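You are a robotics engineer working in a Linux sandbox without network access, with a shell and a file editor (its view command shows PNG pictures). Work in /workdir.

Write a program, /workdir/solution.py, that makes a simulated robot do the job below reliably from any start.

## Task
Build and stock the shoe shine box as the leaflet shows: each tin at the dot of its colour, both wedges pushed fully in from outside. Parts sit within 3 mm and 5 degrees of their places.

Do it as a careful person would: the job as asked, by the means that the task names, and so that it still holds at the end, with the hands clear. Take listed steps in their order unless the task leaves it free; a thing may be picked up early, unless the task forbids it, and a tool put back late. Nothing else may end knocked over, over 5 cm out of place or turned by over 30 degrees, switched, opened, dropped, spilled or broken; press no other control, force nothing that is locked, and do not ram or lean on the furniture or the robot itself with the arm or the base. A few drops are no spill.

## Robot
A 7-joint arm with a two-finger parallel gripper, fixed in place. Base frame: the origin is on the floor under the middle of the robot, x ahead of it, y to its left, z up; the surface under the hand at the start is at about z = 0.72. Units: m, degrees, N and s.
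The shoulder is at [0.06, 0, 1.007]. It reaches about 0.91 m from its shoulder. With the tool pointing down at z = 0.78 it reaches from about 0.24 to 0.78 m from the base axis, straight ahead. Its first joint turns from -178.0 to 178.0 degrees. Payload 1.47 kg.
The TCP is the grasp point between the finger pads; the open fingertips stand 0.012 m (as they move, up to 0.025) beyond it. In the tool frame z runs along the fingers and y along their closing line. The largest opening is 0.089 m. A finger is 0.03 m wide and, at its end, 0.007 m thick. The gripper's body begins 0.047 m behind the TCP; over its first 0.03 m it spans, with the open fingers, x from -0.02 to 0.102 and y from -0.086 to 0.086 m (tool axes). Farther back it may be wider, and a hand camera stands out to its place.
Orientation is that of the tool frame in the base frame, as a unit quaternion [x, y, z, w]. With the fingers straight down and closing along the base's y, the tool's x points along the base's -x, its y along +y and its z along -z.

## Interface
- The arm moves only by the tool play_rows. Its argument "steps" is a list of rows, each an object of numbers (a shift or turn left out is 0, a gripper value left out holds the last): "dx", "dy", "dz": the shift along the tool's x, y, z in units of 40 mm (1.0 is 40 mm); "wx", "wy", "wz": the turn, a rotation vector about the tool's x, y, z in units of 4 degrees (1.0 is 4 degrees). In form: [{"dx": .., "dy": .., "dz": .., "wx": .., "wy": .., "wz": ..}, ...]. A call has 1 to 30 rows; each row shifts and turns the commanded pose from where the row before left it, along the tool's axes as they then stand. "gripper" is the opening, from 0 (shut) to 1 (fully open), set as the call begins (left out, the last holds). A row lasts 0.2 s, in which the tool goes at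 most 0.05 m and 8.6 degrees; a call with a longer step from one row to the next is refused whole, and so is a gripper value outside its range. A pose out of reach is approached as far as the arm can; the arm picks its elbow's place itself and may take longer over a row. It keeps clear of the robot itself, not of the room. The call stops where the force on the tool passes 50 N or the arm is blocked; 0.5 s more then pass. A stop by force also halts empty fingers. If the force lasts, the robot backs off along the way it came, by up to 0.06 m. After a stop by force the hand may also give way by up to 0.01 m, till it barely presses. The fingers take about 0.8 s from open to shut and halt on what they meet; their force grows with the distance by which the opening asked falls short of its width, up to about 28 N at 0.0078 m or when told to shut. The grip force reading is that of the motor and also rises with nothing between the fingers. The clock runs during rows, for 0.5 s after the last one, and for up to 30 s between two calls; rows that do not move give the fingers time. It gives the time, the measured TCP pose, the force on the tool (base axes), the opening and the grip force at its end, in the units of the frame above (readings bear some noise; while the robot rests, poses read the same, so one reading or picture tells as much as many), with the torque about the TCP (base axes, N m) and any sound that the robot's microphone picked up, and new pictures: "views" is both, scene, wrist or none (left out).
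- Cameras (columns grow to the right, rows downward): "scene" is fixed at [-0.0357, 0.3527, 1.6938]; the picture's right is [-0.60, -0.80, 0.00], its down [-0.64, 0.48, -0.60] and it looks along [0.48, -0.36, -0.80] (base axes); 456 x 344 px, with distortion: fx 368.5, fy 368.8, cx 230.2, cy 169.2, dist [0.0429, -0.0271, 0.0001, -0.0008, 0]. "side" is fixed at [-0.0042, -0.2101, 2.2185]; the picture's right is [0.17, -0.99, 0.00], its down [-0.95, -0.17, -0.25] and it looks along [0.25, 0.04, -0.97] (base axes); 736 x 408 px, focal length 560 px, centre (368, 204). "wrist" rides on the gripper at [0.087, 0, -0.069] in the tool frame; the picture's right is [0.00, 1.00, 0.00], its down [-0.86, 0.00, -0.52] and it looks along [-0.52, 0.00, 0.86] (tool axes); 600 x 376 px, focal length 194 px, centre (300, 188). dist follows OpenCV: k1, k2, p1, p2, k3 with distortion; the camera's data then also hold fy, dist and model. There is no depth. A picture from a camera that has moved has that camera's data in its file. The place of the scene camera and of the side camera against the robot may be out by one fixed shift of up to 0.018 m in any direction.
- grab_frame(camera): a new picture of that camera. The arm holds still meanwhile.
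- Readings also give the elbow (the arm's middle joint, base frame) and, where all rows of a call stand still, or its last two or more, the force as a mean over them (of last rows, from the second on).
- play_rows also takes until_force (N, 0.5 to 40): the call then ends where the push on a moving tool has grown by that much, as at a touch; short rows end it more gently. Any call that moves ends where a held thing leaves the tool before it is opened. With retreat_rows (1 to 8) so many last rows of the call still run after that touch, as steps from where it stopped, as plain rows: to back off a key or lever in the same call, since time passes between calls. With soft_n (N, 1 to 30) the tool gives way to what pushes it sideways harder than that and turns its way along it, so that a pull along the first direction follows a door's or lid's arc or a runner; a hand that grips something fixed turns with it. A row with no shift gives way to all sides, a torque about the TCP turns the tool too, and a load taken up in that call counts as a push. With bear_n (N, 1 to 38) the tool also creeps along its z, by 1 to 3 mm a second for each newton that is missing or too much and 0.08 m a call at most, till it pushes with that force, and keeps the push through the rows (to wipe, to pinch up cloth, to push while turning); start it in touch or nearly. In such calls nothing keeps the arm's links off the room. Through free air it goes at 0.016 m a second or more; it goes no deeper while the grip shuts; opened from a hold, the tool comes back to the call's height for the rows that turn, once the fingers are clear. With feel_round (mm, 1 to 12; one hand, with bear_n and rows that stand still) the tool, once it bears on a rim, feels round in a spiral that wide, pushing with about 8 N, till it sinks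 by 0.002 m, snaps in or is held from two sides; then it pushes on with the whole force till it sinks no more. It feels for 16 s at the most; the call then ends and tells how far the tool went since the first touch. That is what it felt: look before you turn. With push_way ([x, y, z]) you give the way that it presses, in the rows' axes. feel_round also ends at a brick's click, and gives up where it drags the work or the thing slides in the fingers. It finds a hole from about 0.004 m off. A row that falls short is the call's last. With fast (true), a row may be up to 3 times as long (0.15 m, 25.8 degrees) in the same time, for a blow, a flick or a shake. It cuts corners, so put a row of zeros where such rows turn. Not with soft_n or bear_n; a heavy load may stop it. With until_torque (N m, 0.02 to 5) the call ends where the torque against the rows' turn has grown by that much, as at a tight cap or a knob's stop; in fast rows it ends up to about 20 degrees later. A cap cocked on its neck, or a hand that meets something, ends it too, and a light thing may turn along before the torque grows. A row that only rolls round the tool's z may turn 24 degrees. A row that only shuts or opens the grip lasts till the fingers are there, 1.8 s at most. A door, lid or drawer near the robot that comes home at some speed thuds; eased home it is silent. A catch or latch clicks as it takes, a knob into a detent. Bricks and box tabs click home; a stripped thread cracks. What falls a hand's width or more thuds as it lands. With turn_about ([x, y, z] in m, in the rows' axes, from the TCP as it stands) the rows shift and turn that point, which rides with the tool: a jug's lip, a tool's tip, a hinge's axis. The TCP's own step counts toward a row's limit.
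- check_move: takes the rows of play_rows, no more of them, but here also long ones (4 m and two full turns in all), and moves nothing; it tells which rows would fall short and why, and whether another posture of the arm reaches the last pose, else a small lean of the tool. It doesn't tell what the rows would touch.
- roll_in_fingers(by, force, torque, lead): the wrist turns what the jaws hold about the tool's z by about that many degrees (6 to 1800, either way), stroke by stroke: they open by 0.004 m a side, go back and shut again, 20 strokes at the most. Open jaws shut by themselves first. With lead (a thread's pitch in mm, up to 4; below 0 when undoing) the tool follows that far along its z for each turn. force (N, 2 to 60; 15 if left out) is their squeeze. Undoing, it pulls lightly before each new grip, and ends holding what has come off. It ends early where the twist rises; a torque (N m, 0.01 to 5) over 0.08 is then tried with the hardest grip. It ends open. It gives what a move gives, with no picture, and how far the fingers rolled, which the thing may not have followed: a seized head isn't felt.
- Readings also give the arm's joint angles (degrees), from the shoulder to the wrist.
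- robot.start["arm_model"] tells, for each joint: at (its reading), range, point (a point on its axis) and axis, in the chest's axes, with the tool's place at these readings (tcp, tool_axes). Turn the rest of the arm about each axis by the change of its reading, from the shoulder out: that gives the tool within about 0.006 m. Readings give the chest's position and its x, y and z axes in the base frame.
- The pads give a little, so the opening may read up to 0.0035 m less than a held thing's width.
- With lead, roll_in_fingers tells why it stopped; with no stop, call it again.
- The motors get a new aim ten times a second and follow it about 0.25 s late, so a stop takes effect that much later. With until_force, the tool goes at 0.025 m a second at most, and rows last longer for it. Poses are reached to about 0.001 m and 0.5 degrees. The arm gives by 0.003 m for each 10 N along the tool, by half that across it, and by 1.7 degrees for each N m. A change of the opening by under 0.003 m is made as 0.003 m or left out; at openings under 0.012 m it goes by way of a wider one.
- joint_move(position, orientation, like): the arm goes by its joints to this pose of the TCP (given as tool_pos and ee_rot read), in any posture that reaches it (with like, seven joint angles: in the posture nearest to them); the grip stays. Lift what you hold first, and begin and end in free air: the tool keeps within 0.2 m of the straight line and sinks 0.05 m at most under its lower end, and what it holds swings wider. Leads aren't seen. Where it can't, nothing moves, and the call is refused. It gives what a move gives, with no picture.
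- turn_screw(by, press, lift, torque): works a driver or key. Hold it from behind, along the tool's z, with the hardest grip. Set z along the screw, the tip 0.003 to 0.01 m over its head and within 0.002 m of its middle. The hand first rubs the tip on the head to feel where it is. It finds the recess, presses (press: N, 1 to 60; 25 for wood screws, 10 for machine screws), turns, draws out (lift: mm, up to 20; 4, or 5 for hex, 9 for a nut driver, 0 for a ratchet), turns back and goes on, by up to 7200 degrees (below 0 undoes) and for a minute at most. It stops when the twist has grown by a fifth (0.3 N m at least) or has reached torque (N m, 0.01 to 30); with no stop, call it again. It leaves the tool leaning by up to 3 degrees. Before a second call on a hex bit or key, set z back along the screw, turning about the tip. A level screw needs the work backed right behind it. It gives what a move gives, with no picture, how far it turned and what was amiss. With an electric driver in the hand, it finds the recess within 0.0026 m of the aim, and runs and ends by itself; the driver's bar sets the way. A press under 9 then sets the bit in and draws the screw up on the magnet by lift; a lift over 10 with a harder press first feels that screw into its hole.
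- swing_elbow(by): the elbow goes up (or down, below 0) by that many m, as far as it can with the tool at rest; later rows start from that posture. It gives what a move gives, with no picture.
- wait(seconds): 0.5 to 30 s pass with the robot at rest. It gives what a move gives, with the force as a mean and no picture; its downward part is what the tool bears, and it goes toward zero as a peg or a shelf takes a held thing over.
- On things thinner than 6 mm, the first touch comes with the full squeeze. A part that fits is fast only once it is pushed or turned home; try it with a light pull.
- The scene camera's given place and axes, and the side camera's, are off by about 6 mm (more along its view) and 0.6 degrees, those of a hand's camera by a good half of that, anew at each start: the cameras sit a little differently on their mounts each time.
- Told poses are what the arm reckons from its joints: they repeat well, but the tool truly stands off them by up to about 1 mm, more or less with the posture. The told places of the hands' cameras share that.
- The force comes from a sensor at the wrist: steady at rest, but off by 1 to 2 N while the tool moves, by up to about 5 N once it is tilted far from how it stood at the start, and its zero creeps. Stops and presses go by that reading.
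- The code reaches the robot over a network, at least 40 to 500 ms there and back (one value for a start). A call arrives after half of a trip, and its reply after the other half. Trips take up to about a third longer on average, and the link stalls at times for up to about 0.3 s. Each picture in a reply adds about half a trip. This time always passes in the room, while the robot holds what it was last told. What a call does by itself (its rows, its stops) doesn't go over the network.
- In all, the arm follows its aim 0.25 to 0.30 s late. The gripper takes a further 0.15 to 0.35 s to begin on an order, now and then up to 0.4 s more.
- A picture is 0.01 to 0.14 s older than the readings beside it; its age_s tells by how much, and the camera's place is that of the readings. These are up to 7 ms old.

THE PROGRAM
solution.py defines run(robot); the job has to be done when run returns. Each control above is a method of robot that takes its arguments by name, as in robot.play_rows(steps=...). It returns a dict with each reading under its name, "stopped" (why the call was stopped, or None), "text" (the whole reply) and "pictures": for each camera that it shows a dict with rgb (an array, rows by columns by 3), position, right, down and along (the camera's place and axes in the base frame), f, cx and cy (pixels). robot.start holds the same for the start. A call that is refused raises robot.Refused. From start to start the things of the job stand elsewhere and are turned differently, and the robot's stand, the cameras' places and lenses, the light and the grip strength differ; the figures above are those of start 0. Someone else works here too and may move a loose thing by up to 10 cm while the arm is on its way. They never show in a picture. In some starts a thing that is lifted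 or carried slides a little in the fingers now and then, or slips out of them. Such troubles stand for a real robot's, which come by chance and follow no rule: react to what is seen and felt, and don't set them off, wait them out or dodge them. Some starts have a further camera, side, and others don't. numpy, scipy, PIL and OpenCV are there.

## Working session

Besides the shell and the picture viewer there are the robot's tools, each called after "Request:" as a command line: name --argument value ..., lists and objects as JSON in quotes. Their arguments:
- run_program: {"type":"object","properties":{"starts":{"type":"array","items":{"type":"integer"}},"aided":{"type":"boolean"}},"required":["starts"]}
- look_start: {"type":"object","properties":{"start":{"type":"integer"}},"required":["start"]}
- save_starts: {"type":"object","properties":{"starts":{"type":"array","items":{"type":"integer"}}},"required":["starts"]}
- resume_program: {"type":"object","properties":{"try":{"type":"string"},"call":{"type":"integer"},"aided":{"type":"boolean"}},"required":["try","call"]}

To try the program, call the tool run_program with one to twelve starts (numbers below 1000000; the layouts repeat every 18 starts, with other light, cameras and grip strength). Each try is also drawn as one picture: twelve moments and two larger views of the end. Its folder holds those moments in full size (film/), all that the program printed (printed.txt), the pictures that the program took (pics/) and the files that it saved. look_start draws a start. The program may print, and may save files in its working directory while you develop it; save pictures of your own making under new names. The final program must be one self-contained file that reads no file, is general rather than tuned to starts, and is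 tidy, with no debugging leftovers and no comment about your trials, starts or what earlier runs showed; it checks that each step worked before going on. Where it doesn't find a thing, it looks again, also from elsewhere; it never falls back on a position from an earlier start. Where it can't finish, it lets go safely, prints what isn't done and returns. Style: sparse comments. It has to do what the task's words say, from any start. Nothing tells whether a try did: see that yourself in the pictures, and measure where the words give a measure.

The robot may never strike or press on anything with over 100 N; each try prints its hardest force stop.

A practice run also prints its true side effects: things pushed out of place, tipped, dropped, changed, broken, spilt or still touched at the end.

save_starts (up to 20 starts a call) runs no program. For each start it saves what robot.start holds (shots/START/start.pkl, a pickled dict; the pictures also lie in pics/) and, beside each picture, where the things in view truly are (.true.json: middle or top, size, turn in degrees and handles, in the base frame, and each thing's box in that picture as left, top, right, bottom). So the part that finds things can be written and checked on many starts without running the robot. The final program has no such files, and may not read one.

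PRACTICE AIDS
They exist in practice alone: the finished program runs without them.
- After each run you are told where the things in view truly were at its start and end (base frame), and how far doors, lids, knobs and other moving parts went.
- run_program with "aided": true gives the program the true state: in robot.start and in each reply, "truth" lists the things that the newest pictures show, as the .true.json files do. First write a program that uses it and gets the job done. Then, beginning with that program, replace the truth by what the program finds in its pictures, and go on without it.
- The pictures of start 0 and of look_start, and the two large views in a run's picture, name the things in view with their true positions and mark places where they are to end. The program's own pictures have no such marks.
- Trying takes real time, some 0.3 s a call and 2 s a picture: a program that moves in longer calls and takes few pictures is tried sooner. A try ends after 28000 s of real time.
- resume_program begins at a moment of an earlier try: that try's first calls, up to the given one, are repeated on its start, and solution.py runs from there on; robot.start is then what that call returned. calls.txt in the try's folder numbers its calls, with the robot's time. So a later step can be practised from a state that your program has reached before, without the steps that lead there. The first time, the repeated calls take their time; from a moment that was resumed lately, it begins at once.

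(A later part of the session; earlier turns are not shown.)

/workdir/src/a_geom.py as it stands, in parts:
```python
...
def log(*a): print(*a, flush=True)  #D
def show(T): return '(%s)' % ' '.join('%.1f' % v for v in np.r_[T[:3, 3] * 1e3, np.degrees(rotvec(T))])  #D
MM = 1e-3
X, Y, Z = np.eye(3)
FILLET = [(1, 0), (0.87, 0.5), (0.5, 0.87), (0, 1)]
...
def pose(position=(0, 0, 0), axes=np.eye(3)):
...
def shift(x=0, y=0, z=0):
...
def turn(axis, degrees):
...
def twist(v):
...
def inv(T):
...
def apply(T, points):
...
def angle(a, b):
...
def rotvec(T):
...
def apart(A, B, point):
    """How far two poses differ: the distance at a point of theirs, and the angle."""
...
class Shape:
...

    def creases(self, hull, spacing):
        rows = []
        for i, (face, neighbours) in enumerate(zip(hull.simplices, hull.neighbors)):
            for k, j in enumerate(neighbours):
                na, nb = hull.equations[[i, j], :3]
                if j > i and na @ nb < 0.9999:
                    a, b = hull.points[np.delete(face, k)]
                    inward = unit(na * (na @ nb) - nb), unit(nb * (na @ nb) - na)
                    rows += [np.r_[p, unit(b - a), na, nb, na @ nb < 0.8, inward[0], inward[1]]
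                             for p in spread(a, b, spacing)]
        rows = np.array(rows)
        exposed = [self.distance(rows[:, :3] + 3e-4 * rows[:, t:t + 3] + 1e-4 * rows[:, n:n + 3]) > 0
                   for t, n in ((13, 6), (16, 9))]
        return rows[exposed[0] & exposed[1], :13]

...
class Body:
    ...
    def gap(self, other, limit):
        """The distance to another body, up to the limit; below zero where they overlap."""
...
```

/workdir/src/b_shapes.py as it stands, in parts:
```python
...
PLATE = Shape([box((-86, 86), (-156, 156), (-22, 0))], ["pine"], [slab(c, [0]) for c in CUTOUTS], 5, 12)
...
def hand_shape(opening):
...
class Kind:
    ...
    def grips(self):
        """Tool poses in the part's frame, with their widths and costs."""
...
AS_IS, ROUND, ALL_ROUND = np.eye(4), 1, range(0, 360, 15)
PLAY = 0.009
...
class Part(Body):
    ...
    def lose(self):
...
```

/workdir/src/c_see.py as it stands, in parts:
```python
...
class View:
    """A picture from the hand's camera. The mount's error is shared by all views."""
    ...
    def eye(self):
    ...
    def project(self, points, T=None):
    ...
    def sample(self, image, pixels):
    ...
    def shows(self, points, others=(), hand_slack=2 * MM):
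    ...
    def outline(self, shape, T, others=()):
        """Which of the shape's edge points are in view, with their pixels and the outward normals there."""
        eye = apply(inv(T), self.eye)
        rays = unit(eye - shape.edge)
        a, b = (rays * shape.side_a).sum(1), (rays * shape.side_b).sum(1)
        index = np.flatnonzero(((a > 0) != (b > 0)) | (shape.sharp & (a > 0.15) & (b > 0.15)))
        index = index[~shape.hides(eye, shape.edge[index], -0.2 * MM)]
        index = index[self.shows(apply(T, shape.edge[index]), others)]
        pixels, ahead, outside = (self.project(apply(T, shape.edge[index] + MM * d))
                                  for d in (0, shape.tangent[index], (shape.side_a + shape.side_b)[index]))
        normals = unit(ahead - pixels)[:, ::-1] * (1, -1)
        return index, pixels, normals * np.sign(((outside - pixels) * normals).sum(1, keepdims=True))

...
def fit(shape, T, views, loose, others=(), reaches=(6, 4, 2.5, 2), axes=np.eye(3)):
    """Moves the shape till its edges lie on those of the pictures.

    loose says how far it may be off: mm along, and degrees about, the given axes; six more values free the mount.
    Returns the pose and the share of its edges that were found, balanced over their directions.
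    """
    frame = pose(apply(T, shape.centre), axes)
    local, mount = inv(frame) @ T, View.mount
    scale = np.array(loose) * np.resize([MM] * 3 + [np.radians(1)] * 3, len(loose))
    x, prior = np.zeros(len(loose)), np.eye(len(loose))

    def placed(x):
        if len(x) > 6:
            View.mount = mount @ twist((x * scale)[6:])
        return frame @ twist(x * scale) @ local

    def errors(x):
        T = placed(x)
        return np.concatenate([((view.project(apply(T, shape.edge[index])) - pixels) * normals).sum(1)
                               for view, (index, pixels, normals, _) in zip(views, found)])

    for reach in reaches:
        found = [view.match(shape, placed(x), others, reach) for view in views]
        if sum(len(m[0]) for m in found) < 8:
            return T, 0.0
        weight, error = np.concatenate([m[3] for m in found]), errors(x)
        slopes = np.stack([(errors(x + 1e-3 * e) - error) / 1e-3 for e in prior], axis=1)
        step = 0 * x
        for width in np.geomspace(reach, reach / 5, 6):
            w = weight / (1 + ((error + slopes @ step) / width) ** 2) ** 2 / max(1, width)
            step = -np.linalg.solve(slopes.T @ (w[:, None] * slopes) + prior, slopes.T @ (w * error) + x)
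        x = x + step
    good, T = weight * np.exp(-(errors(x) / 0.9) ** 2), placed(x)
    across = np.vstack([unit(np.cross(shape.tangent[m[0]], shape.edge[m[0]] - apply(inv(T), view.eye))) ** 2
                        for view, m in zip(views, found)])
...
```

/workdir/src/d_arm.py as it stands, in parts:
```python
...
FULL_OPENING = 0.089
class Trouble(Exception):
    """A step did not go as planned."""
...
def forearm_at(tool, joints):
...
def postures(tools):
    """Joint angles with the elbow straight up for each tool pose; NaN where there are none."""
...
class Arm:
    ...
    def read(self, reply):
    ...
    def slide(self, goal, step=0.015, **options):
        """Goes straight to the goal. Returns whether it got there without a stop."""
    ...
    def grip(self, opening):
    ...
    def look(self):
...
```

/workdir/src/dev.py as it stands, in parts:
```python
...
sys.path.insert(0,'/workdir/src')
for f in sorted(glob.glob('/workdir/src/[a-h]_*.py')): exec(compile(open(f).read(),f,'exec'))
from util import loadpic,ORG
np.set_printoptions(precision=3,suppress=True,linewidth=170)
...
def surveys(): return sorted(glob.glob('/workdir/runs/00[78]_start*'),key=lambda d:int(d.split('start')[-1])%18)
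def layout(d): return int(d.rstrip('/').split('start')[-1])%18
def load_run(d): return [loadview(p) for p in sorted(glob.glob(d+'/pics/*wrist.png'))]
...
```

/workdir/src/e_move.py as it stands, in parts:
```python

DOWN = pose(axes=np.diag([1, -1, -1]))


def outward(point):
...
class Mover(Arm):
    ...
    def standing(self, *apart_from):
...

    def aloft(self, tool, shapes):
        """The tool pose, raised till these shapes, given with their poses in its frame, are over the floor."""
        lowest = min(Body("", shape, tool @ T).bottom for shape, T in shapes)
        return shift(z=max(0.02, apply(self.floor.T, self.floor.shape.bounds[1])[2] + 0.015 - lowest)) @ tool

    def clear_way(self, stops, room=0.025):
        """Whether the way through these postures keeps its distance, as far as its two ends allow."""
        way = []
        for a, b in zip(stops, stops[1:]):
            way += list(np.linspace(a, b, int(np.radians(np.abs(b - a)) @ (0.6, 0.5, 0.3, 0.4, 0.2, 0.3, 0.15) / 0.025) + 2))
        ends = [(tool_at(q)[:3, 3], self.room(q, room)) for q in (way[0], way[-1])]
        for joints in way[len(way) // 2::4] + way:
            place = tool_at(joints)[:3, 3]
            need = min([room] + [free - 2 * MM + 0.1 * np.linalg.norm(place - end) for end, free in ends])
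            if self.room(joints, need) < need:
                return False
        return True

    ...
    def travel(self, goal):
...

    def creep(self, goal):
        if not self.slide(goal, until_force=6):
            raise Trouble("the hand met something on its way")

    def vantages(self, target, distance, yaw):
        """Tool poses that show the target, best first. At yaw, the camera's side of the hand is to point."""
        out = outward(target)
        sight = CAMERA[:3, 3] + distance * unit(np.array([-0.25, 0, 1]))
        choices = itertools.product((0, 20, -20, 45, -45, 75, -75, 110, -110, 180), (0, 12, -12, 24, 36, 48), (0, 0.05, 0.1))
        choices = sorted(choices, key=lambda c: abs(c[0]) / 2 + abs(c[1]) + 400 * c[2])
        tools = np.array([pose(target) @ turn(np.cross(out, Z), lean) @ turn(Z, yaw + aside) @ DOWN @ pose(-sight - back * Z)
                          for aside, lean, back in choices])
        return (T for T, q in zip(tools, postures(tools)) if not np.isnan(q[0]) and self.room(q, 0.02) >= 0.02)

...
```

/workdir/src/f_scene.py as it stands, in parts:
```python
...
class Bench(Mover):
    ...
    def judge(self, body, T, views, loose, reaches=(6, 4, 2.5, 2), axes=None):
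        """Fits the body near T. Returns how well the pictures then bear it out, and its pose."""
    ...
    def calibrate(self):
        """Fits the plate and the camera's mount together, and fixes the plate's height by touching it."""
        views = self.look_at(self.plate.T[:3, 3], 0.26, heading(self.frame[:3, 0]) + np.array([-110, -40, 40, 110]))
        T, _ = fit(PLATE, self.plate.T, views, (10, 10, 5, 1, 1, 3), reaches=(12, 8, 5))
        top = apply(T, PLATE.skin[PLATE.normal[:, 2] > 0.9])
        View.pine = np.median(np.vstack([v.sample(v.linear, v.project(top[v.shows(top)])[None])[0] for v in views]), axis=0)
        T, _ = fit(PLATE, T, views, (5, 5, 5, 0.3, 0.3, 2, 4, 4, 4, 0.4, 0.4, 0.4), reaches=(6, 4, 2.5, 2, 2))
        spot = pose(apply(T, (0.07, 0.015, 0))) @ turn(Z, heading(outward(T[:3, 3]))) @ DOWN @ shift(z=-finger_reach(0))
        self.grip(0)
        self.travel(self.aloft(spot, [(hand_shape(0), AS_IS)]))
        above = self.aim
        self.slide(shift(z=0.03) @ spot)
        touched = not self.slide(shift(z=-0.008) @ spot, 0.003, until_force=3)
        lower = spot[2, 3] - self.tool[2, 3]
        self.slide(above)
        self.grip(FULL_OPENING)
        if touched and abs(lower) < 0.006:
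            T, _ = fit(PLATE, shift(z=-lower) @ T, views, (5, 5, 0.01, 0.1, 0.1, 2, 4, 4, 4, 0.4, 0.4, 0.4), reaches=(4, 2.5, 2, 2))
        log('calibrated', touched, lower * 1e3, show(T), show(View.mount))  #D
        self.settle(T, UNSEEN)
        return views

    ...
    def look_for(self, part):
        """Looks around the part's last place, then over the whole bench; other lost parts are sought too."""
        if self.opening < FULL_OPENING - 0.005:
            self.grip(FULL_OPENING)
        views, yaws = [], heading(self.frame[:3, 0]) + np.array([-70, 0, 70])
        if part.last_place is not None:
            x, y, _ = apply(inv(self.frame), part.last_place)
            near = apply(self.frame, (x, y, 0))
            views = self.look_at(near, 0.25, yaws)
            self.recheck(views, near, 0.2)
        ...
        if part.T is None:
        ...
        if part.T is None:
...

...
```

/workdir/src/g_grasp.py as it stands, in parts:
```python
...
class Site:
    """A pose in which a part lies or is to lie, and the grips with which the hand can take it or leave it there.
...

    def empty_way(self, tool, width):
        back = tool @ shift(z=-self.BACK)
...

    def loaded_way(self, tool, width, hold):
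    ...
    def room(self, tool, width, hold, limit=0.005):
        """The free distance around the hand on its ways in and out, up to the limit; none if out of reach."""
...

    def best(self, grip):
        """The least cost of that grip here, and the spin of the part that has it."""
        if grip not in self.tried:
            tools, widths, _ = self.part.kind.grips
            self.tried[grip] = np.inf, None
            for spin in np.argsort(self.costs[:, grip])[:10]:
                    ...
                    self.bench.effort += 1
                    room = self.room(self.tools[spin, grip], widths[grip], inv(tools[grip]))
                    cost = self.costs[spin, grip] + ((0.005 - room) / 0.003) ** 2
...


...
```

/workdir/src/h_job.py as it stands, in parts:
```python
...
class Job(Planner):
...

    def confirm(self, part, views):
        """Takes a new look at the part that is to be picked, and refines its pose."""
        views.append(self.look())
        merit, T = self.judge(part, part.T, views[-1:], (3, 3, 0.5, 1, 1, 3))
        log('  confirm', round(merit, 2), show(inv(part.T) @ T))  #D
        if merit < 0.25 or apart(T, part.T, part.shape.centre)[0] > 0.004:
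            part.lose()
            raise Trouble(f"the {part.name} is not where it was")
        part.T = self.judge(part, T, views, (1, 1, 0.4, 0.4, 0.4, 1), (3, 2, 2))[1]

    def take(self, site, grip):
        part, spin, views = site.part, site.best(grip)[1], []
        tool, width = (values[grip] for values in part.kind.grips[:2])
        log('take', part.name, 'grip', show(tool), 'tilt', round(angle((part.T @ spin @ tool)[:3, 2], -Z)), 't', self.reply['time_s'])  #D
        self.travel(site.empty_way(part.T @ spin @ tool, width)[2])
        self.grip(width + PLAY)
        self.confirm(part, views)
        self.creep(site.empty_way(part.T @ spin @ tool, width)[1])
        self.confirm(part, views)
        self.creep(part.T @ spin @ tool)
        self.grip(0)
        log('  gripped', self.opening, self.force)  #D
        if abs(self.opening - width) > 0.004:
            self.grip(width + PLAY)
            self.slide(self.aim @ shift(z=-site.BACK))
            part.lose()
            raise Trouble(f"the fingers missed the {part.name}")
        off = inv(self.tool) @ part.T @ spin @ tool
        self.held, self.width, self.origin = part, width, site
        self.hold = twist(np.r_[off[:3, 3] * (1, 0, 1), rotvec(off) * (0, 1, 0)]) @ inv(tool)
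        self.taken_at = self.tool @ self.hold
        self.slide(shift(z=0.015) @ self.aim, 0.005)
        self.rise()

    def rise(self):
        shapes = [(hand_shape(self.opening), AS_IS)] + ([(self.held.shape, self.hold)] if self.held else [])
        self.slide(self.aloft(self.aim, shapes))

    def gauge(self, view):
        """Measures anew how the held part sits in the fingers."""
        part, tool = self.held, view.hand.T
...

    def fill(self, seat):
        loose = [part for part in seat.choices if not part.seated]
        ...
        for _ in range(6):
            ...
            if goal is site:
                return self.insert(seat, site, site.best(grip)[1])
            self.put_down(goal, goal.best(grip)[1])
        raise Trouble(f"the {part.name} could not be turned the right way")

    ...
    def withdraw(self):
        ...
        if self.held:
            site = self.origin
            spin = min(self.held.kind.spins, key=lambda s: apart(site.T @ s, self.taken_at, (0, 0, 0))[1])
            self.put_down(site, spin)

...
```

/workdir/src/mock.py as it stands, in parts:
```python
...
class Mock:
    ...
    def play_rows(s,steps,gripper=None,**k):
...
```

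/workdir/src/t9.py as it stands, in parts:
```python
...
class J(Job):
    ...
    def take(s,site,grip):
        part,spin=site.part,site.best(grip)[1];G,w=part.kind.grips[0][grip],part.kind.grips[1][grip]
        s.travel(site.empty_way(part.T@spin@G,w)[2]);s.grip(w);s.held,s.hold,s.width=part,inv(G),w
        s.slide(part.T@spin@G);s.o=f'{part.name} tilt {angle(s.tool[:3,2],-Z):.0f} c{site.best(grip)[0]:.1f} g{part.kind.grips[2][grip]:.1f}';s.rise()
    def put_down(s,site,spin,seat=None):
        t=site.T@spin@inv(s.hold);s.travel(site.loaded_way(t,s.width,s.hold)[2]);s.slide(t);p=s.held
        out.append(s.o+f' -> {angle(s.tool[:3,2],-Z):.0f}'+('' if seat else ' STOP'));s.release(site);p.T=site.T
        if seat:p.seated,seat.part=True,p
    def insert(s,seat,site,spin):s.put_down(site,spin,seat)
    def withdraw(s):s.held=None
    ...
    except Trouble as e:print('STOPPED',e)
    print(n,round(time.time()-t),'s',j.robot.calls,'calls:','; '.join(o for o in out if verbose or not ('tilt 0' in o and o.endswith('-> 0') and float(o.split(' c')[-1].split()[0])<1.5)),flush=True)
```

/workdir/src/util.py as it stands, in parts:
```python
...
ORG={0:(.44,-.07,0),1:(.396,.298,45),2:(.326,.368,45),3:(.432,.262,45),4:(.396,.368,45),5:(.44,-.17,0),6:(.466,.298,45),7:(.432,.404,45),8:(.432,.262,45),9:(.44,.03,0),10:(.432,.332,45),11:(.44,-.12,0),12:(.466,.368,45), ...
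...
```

View /workdir/v/m.png

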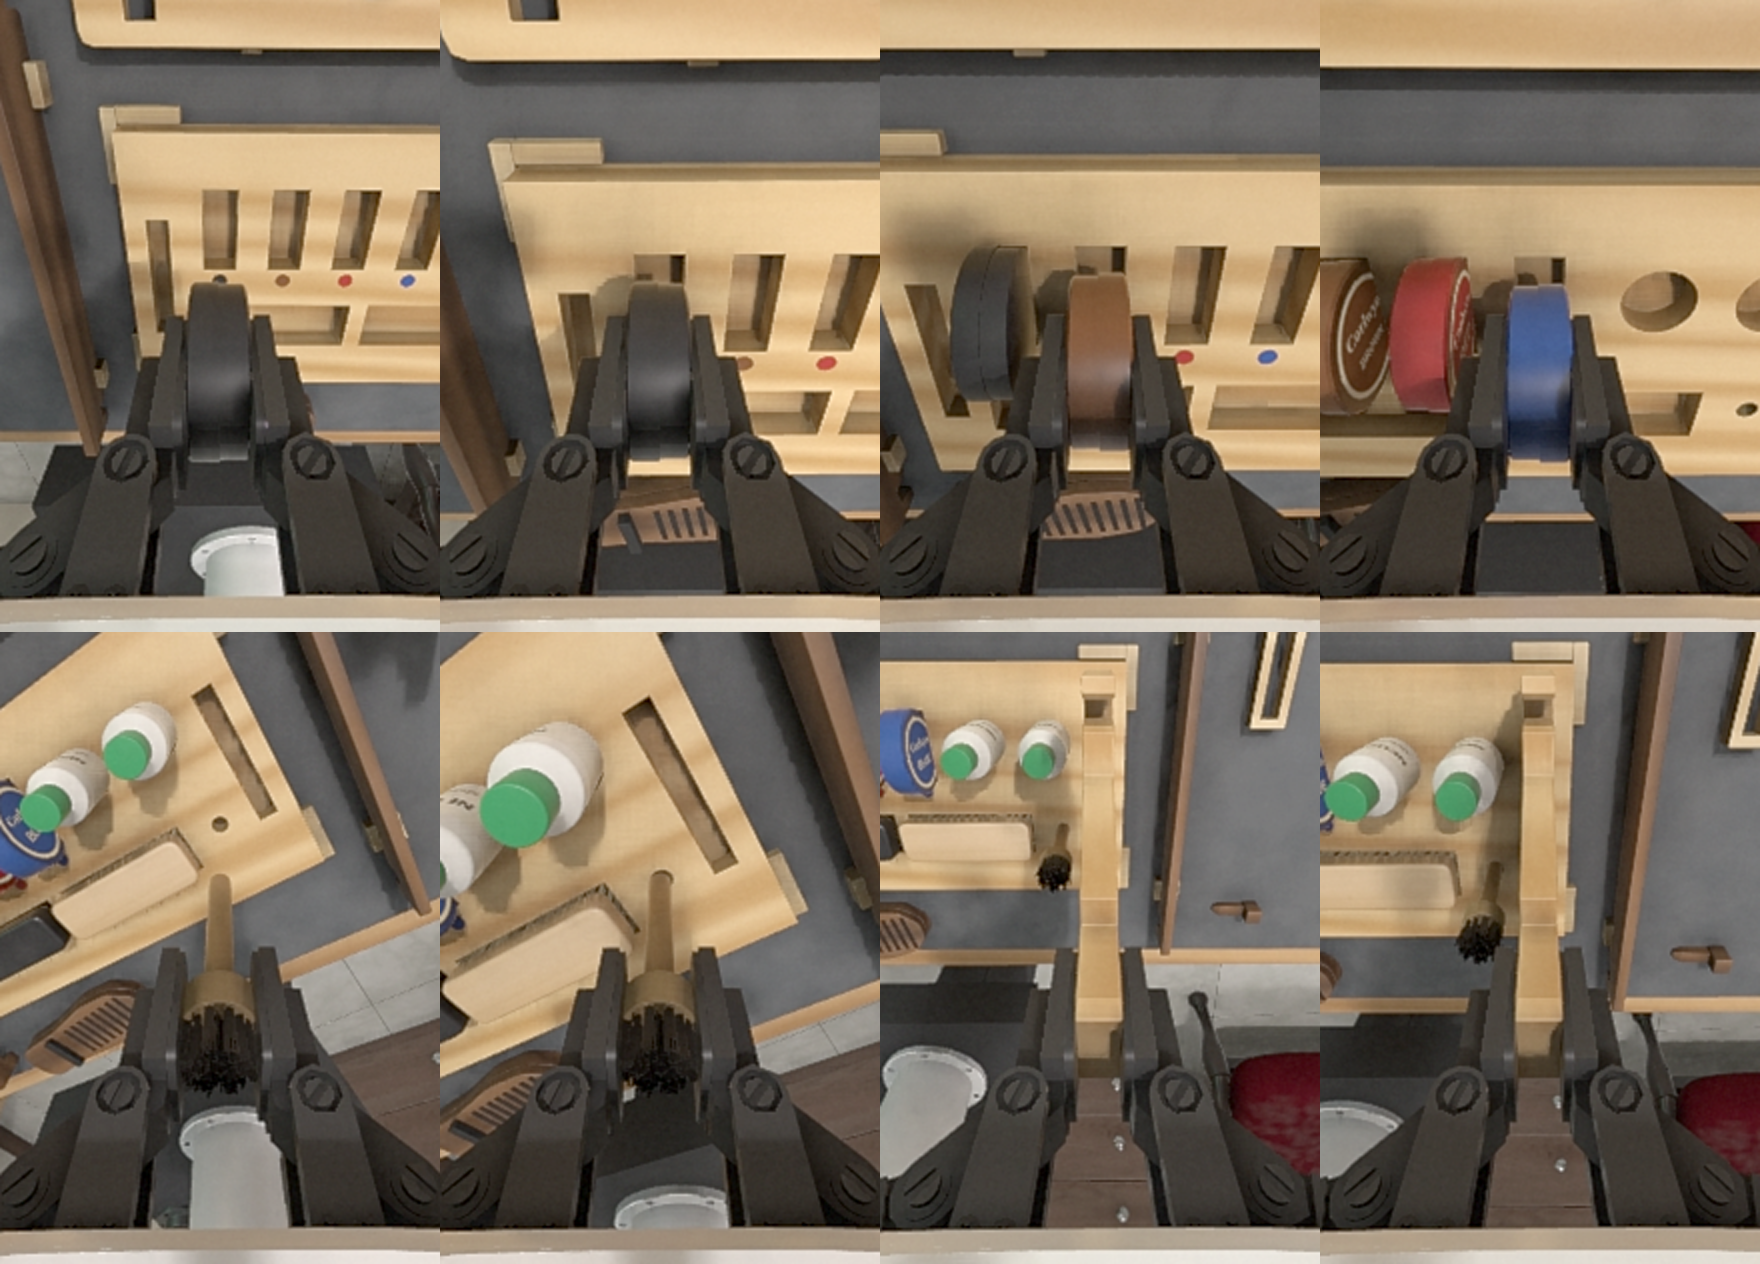

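```bash
cd /workdir; export OMP_NUM_THREADS=1 OPENBLAS_NUM_THREADS=1; python - <<'E'
def sub(p,*pairs):
    p='/workdir/src/'+p;s=open(p).read()
    for a,b in zip(pairs[::2],pairs[1::2]):
        assert a in s,(p,a);s=s.replace(a,b)
    open(p,'w').write(s)
def between(p,a,b,new):
    p='/workdir/src/'+p;s=open(p).read();i=s.index(a);j=s.index(b,i) if b else len(s);open(p,'w').write(s[:i]+new+s[j:])
import inspect
open('/workdir/src/ed.py','w').write('''def sub(p,*pairs):
    p='/workdir/src/'+p;s=open(p).read()
    for a,b in zip(pairs[::2],pairs[1::2]):
        assert a in s,(p,a);s=s.replace(a,b)
    open(p,'w').write(s)
def between(p,a,b,new):
    p='/workdir/src/'+p;s=open(p).read();i=s.index(a);j=s.index(b,i) if b else len(s);open(p,'w').write(s[:i]+new+s[j:])
''')
sub('c_see.py','''    x, prior = np.zeros(len(loose)), np.eye(len(loose))

    def placed(x):
        if len(x) > 6:
            View.mount = mount @ twist((x * scale)[6:])
        return frame @ twist(x * scale) @ local

    def errors(x):
        T = placed(x)
        return np.concatenate([((view.project(apply(T, shape.edge[index])) - pixels) * normals).sum(1)
                               for view, (index, pixels, normals, _) in zip(views, found)])
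''','''    x, prior = np.zeros(len(loose) + 1), np.eye(len(loose) + 1)

    def placed(x):
        if len(loose) > 6:
            View.mount = mount @ twist((x[:-1] * scale)[6:])
        return frame @ twist(x[:-1] * scale) @ local

    def errors(x):
        T = placed(x)
        return 0.4 * x[-1] * rim + np.concatenate([((view.project(apply(T, shape.edge[index])) - pixels) * normals).sum(1)
                                                   for view, (index, pixels, normals, _) in zip(views, found)])
''','''        weight, error = np.concatenate([m[3] for m in found]), errors(x)
''','''        rim = np.concatenate([shape.rim(apply(inv(placed(x)), view.eye))[m[0]] for view, m in zip(views, found)])
        weight, error = np.concatenate([m[3] for m in found]), errors(x)
''','''    Returns the pose and the share''','''    The outline may swell or shrink a little, as blur makes it.
    Returns the pose and the share''',
'''        index = np.flatnonzero(((a > 0) != (b > 0)) | (shape.sharp & (a > 0.15) & (b > 0.15)))''','''        index = np.flatnonzero(shape.rim(eye) | (shape.sharp & (a > 0.15) & (b > 0.15)))''')
sub('a_geom.py','''    def creases(self''','''    def rim(self, eye):
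        """Which edge points lie on the outline, as seen from the eye."""
        rays = eye - self.edge
        return ((rays * self.side_a).sum(1) > 0) != ((rays * self.side_b).sum(1) > 0)

    def creases(self''')
between('e_move.py','    def aloft(','    def clear_way','''    def over(self, tool):
        """The lowest pose above this one from which the hand is free to move off."""
        tools = [shift(z=rise) @ tool for rise in np.arange(0, 0.3, 0.01)]
        for higher, joints in zip(tools, postures(tools)):
            if not np.isnan(joints[0]):
                tool = higher
                if self.room(joints, ROOM) >= ROOM:
                    break
        return tool

''')
sub('e_move.py','DOWN = pose(axes=np.diag([1, -1, -1]))\n','DOWN = pose(axes=np.diag([1, -1, -1]))\nROOM = 0.02\n','self.room(q, 0.02) >= 0.02','self.room(q, ROOM) >= ROOM','''    def creep(self''','''    def rise(self):
        self.slide(self.over(self.aim))

    def creep(self''')
sub('f_scene.py','self.travel(self.aloft(spot, [(hand_shape(0), AS_IS)]))','self.travel(self.over(spot))','''        if self.opening < FULL_OPENING - 0.005:
            self.grip(FULL_OPENING)
''','')
between('g_grasp.py','    def empty_way(','    def best(','''    def room(self, tool, width, limit=0.005):
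        """The free distance around the hand on its ways in and out, up to the limit; none if out of reach."""
        def narrowed(limit, *movers):
            for a, b in itertools.product(movers, self.obstacles):
                limit = a.gap(b, limit) if limit > MM else 0
            return limit

        limit = narrowed(limit, *(Body("hand", hand_shape(width + wider), tool) for wider in (PLAY, 0)))
        if limit > MM:
            ends = [tool @ shift(z=-self.BACK), pose(-self.run * self.way) @ tool]
            joints = postures([tool] + [shift(z=rise) @ T for T in ends for rise in (0, 0.06, 0.12)])
            if np.isnan(joints).any() or np.ptp(joints, axis=0).max() > 60:
                return 0
            limit = min(limit, narrowed(0.015, forearm_at(tool, joints[0])) - 0.01)
            limit = narrowed(limit, *(Body("hand", hand_shape(width + PLAY), T) for T in ends + [(tool + ends[0]) / 2]))
        return limit

''')
sub('g_grasp.py','''            tools, widths, _ = self.part.kind.grips
''','','room = self.room(self.tools[spin, grip], widths[grip], inv(tools[grip]))','room = self.room(self.tools[spin, grip], self.part.kind.grips[1][grip])')
between('h_job.py','    def confirm(','    def fill(','''    def confirm(self, part, views):
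        """Takes a new look at the part that is to be picked, and refines its pose."""
        views.append(self.look())
        merit, T = self.judge(part, part.T, views[-1:], (3, 3, 0.5, 1, 1, 3))
        log('  confirm', round(merit, 2), show(inv(part.T) @ T))  #D
        if merit < 0.17 or apart(T, part.T, part.shape.centre)[0] > 0.004:
            part.lose()
            raise Trouble(f"the {part.name} is not where it was")
        part.T = self.judge(part, T, views, (1, 1, 0.3, 0.3, 0.3, 1), (3, 2, 2))[1]

    def take(self, site, grip):
        part, spin, views = site.part, site.best(grip)[1], []
        tool, width = (values[grip] for values in part.kind.grips[:2])
        back = spin @ tool @ shift(z=-site.BACK)
        log('take', part.name, 'grip', show(tool), 'tilt', round(angle((part.T @ spin @ tool)[:3, 2], -Z)), 't', self.reply['time_s'])  #D
        self.grip(width + PLAY)
        self.travel(self.over(part.T @ back))
        self.confirm(part, views)
        self.creep(part.T @ back)
        self.confirm(part, views)
        self.creep(part.T @ spin @ tool)
        self.grip(0)
        if abs(self.opening - width) > 0.004:
            log('  gripped', self.opening, self.force)  #D
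            self.grip(width + PLAY)
            self.slide(part.T @ back)
            part.lose()
            raise Trouble(f"the fingers missed the {part.name}")
        off = inv(self.tool) @ part.T @ spin @ tool
        self.held, self.width, self.origin = part, width, (site.T, spin)
        self.hold = twist(np.r_[off[:3, 3] * (1, 0, 1), rotvec(off) * (0, 1, 0)]) @ inv(tool)
        self.slide(shift(z=0.015) @ self.aim, 0.005)
        self.rise()

    def gauge(self, view):
        """Looks whether the held part has slid in the fingers, and if so, how it sits now."""
        part, tool = self.held, view.hand.T
        known = tool @ self.hold
        kept, T0 = self.judge(part, known, [view], (0.2, 0.3, 0.2, 0.15, 0.15, 0.15), (2.5, 2, 2), tool[:3, :3])
        merit, T = self.judge(part, known, [view], (4, 0.3, 4, 0.15, 4, 0.15), (12, 8, 5, 3, 2), tool[:3, :3])
        edges = part.shape.edge[view.outline(part.shape, known)[0]]
        moved = np.linalg.norm(view.project(apply(T, edges)) - view.project(apply(known, edges)), axis=1)
        slid = len(edges) and np.median(moved) > 4 and merit > kept + 0.15
        log('  gauge', round(kept, 2), show(inv(tool) @ T0 @ inv(self.hold)), round(merit, 2), show(inv(tool) @ T @ inv(self.hold)), np.median(moved).round(1), 'SLID' * int(slid))  #D
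        dump(self, 'gauge', part, known, view)  #D
        self.hold = inv(tool) @ (T if slid else T0)

    def sight(self, seat):
        view, anchor = self.look(), seat.anchor.part
        self.gauge(view)
        merit, T = self.judge(anchor, anchor.T, [view], (0.7, 0.7, 0.3, 0.05, 0.05, 0.15), (4, 2.5, 2))
        log('  anchor', round(merit, 2), show(inv(anchor.T) @ T))  #D
        if merit > self.LIKELY:
            anchor.T = T

    def release(self):
        part = self.held
        part.T, self.held = self.tool @ self.hold, None
        self.grip(self.width + PLAY)
        self.slide(self.aim @ shift(z=-Site.BACK), 0.01)
        self.rise()

    def put_down(self, T, spin):
        part = self.held
        self.travel(self.over(T @ spin @ inv(self.hold)))
        self.gauge(self.look())
        tool = T @ spin @ inv(self.hold)
        self.creep(shift(z=0.015) @ tool)
        self.slide(shift(z=-0.004) @ tool, 0.003, until_force=3)
        log('  put down', show(inv(T @ spin) @ self.tool @ self.hold))  #D
        self.release()
        merit, part.T = self.judge(part, T, [self.look()], (5, 5, 1, 4, 4, 6), (10, 6, 4, 2.5, 2))
        log('  lies', round(merit, 2), show(inv(T) @ part.T))  #D
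        if merit < self.SURE:
            part.lose()

    def insert(self, seat, spin):
        def tool(out):
            return pose(-out * seat.way) @ seat.T @ spin @ inv(self.hold)

        def left():
            return (tool(0) - self.tool)[:3, 3] @ seat.way

        def error(): return show(inv(seat.T) @ self.tool @ self.hold @ inv(spin))  #D
        self.travel(self.over(tool(seat.run + 0.008)))
        self.sight(seat)
        self.slide(shift(z=self.aim[2, 3] - tool(seat.run + 0.008)[2, 3]) @ tool(seat.run + 0.008))
        self.creep(tool(seat.run + 0.008))
        self.sight(seat)
        for attempt in range(4):
            self.slide(tool(seat.run + 0.004))
            log('  insert', error(), end=' ')  #D
            for force, step in ((4, 0.004), (12, 0.002)):
                self.slide(tool(-0.005), step, until_force=force)
                log(error(), '' if self.stopped else 'free', end=' ')  #D
            log('')  #D
            if attempt and left() > 0.005:
                self.read(self.robot.play_rows(steps=[{}] * 3, bear_n=10, feel_round=3, push_way=(seat.way @ self.tool[:3, :3]).tolist()))
                self.aim = self.tool
                log('  feel', error(), self.force, self.stopped, self.reply['time_s'])  #D
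            if left() < 0.005:
                break
        else:
            raise Trouble(f"the {seat.name} does not go in")
        part = self.held
        self.release()
        view = self.look()
        merit, T = self.judge(part, seat.T, [view], (2, 2, 2, 2, 2, 2))
        log('  seated', round(merit, 2), show(inv(seat.T) @ T))  #D
        dump(self, 'seated', part, seat.T, view)  #D
        part.T, part.seated, seat.part = seat.T, True, part

''')
sub('h_job.py','self.insert(seat, site, site.best(grip)[1])','self.insert(seat, site.best(grip)[1])','self.put_down(goal, goal.best(grip)[1])','self.put_down(goal.T, goal.best(grip)[1])','''            site = self.origin
            spin = min(self.held.kind.spins, key=lambda s: apart(site.T @ s, self.taken_at, (0, 0, 0))[1])
            self.put_down(site, spin)''','''            self.put_down(*self.origin)''')
sub('a_geom.py','MM = 1e-3\n','''import pickle  #D
def dump(job, tag, part, T, view): pickle.dump((tag, part.name, T, view.told, job.opening, View.mount, View.pine, [(b.name, b.T) for b in job.standing(part)]), open('dump.pkl', 'ab'))  #D
MM = 1e-3
''')
sub('t9.py',"s.travel(site.empty_way(part.T@spin@G,w)[2]);s.grip(w)","s.grip(w+PLAY);s.travel(s.over(part.T@spin@G@shift(z=-.04)));s.grip(w)","def put_down(s,site,spin,seat=None):","def put_down(s,T,spin,seat=None):","t=site.T@spin@inv(s.hold);s.travel(site.loaded_way(t,s.width,s.hold)[2])","t=T@spin@inv(s.hold);s.travel(s.over(pose(-seat.way*seat.run)@t if seat else t))","s.release(site);p.T=site.T","s.release();p.T=T","def insert(s,seat,site,spin):s.put_down(site,spin,seat)","def insert(s,seat,spin):s.put_down(seat.T,spin,seat)",
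"if verbose or not ('tilt 0' in o and o.endswith('-> 0') and float(o.split(' c')[-1].split()[0])<1.5)","if verbose or 'STOP' in o or int(o.split('tilt ')[1].split()[0])>20 or float(o.split(' c')[-1].split()[0])>1.5")
E
sed -i 's/^from util import loadpic,ORG/from util import loadpic,ORG\ndump=lambda *a:None/' src/dev.py
cat > /tmp/c.py <<'E'
exec(open('/workdir/src/dev.py').read())
runs=['runs/009_start0']+surveys()
for d in runs:
    V=load_run(d);V=V[2:6] if '009' in d else V[3:7];x,y,a=ORG[layout(d)];out=[]
    View.mount=np.eye(4);View.pine=np.array([.68,.41,.16],'f4')
    T,_=fit(PLATE,shift(x,y,.755)@turn(Z,a),V,(10,10,5,1,1,3),reaches=(12,8,5));out.append(show(T))
    top=apply(T,PLATE.skin[PLATE.normal[:,2]>.9]);View.pine=np.median(np.vstack([v.sample(v.linear,v.project(top[v.shows(top)])[None])[0] for v in V]),axis=0)
    T,q=fit(PLATE,T,V,(5,5,5,1,1,2,4,4,4,.4,.4,.4),reaches=(6,4,2.5,2,2));out.append(show(T))
    T[2,3]=.751;T,q=fit(PLATE,T,V,(5,5,.01,.5,.5,2,4,4,4,.4,.4,.4),reaches=(4,2.5,2,2));print(layout(d),out[1],show(T),show(View.mount),round(q,2))
E
python /tmp/c.py
```

```text
0 (435.9 -69.6 756.1 0.0 -0.2 0.1) (435.9 -69.6 751.0 0.0 -0.2 0.1) (0.0 -5.5 -0.5 -0.1 0.2 0.2) 0.96
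0 (435.2 -70.2 756.0 -0.0 0.1 0.0) (435.2 -70.2 751.0 -0.0 0.1 0.0) (-0.5 -2.1 4.8 0.0 -0.2 -0.1) 0.97
1 (392.7 293.4 748.3 -0.1 0.1 45.0) (392.7 293.4 751.0 -0.1 0.1 45.1) (0.7 -0.2 -3.2 -0.1 0.3 0.0) 0.96
2 (321.7 363.7 750.1 -0.1 -0.1 44.9) (321.7 363.7 751.0 -0.1 -0.1 44.9) (4.7 -0.8 -2.1 -0.3 0.1 0.0) 0.96
5 (434.6 -170.3 747.3 0.1 -0.1 -0.0) (434.6 -170.3 751.0 0.1 -0.1 -0.0) (-1.6 0.9 -2.9 -0.1 0.0 -0.0) 0.96
7 (426.7 399.7 756.1 0.1 0.1 45.3) (426.7 399.7 751.0 0.1 0.1 45.3) (0.7 -0.9 8.0 -0.2 0.0 -0.1) 0.94
9 (435.7 30.0 749.8 -0.1 -0.1 -0.3) (435.8 30.0 751.0 -0.1 -0.1 -0.3) (2.3 -1.8 -3.2 0.2 0.3 0.3) 0.96
10 (427.4 328.8 752.6 0.0 -0.1 44.9) (427.4 328.8 751.0 0.0 -0.1 44.9) (-0.1 -2.6 -0.6 -0.2 -0.0 -0.0) 0.95
11 (435.6 -120.0 758.6 -0.0 -0.0 0.1) (435.6 -120.0 751.0 -0.0 -0.0 0.1) (0.4 -5.0 3.2 0.4 0.1 0.0) 0.96
12 (463.1 363.9 751.1 -0.0 0.1 45.0) (463.1 363.9 751.0 -0.0 0.2 45.0) (-0.7 0.9 3.4 -0.1 0.1 0.1) 0.97
13 (433.9 -20.8 755.0 -0.1 0.1 -0.0) (433.9 -20.8 751.0 -0.1 0.1 -0.0) (-1.3 -0.9 4.6 0.0 0.2 0.1) 0.93
14 (434.4 30.3 748.5 -0.1 0.1 0.0) (434.4 30.3 751.0 -0.1 0.1 0.0) (1.3 0.0 -5.5 0.2 0.0 -0.0) 0.95
15 (463.3 293.7 754.7 -0.1 0.1 44.6) (463.3 293.7 751.0 -0.1 0.0 44.6) (3.0 -1.2 3.4 0.1 -0.0 -0.0) 0.97
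16 (385.3 80.2 744.5 -0.1 -0.0 -0.1) (385.3 80.3 751.0 -0.1 -0.0 -0.1) (-4.6 -0.2 -7.8 -0.4 0.1 0.1) 0.97
17 (358.0 399.1 748.0 -0.2 -0.2 45.3) (358.0 399.1 751.0 -0.2 -0.3 45.3) (0.3 0.9 -5.6 0.3 0.1 -0.0) 0.89
```

```bash
cd /workdir; ls; ls src runs; wc -l src/*.py
```

```text
pics
runs
shots
solution.py
src
start0
v
runs:
002_start1
003_start0
004_start0
005_start0
006_start0
007_start16
007_start5
008_start18
008_start19
008_start20
008_start25
008_start27
008_start28
008_start29
008_start30
008_start31
008_start32
008_start33
008_start35
009_start0
010_start0

src:
__pycache__
a_geom.py
b_shapes.py
build.py
c_see.py
cal0.py
cal1.py
d_arm.py
dev.py
e_move.py
ed.py
f_scene.py
g_grasp.py
h_job.py
lay.py
mock.py
mont.py
o1.py
t1.py
t10.py
t2.py
t3.py
t4.py
t5.py
t6.py
t7.py
t8.py
t9.py
util.py
x_base.py
x_hand.py
x_kin.py
x_survey.py
   213 src/a_geom.py
   166 src/b_shapes.py
     7 src/build.py
   253 src/c_see.py
    31 src/cal0.py
    54 src/cal1.py
   120 src/d_arm.py
    36 src/dev.py
   106 src/e_move.py
     7 src/ed.py
   160 src/f_scene.py
   153 src/g_grasp.py
   222 src/h_job.py
    12 src/lay.py
    18 src/mock.py
    15 src/mont.py
     6 src/o1.py
    14 src/t1.py
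    16 src/t10.py
    15 src/t2.py
    13 src/t3.py
    11 src/t4.py
    42 src/t5.py
    30 src/t6.py
    16 src/t7.py
    12 src/t8.py
    35 src/t9.py
    47 src/util.py
    28 src/x_base.py
    12 src/x_hand.py
    40 src/x_kin.py
    18 src/x_survey.py
  1928 total
```

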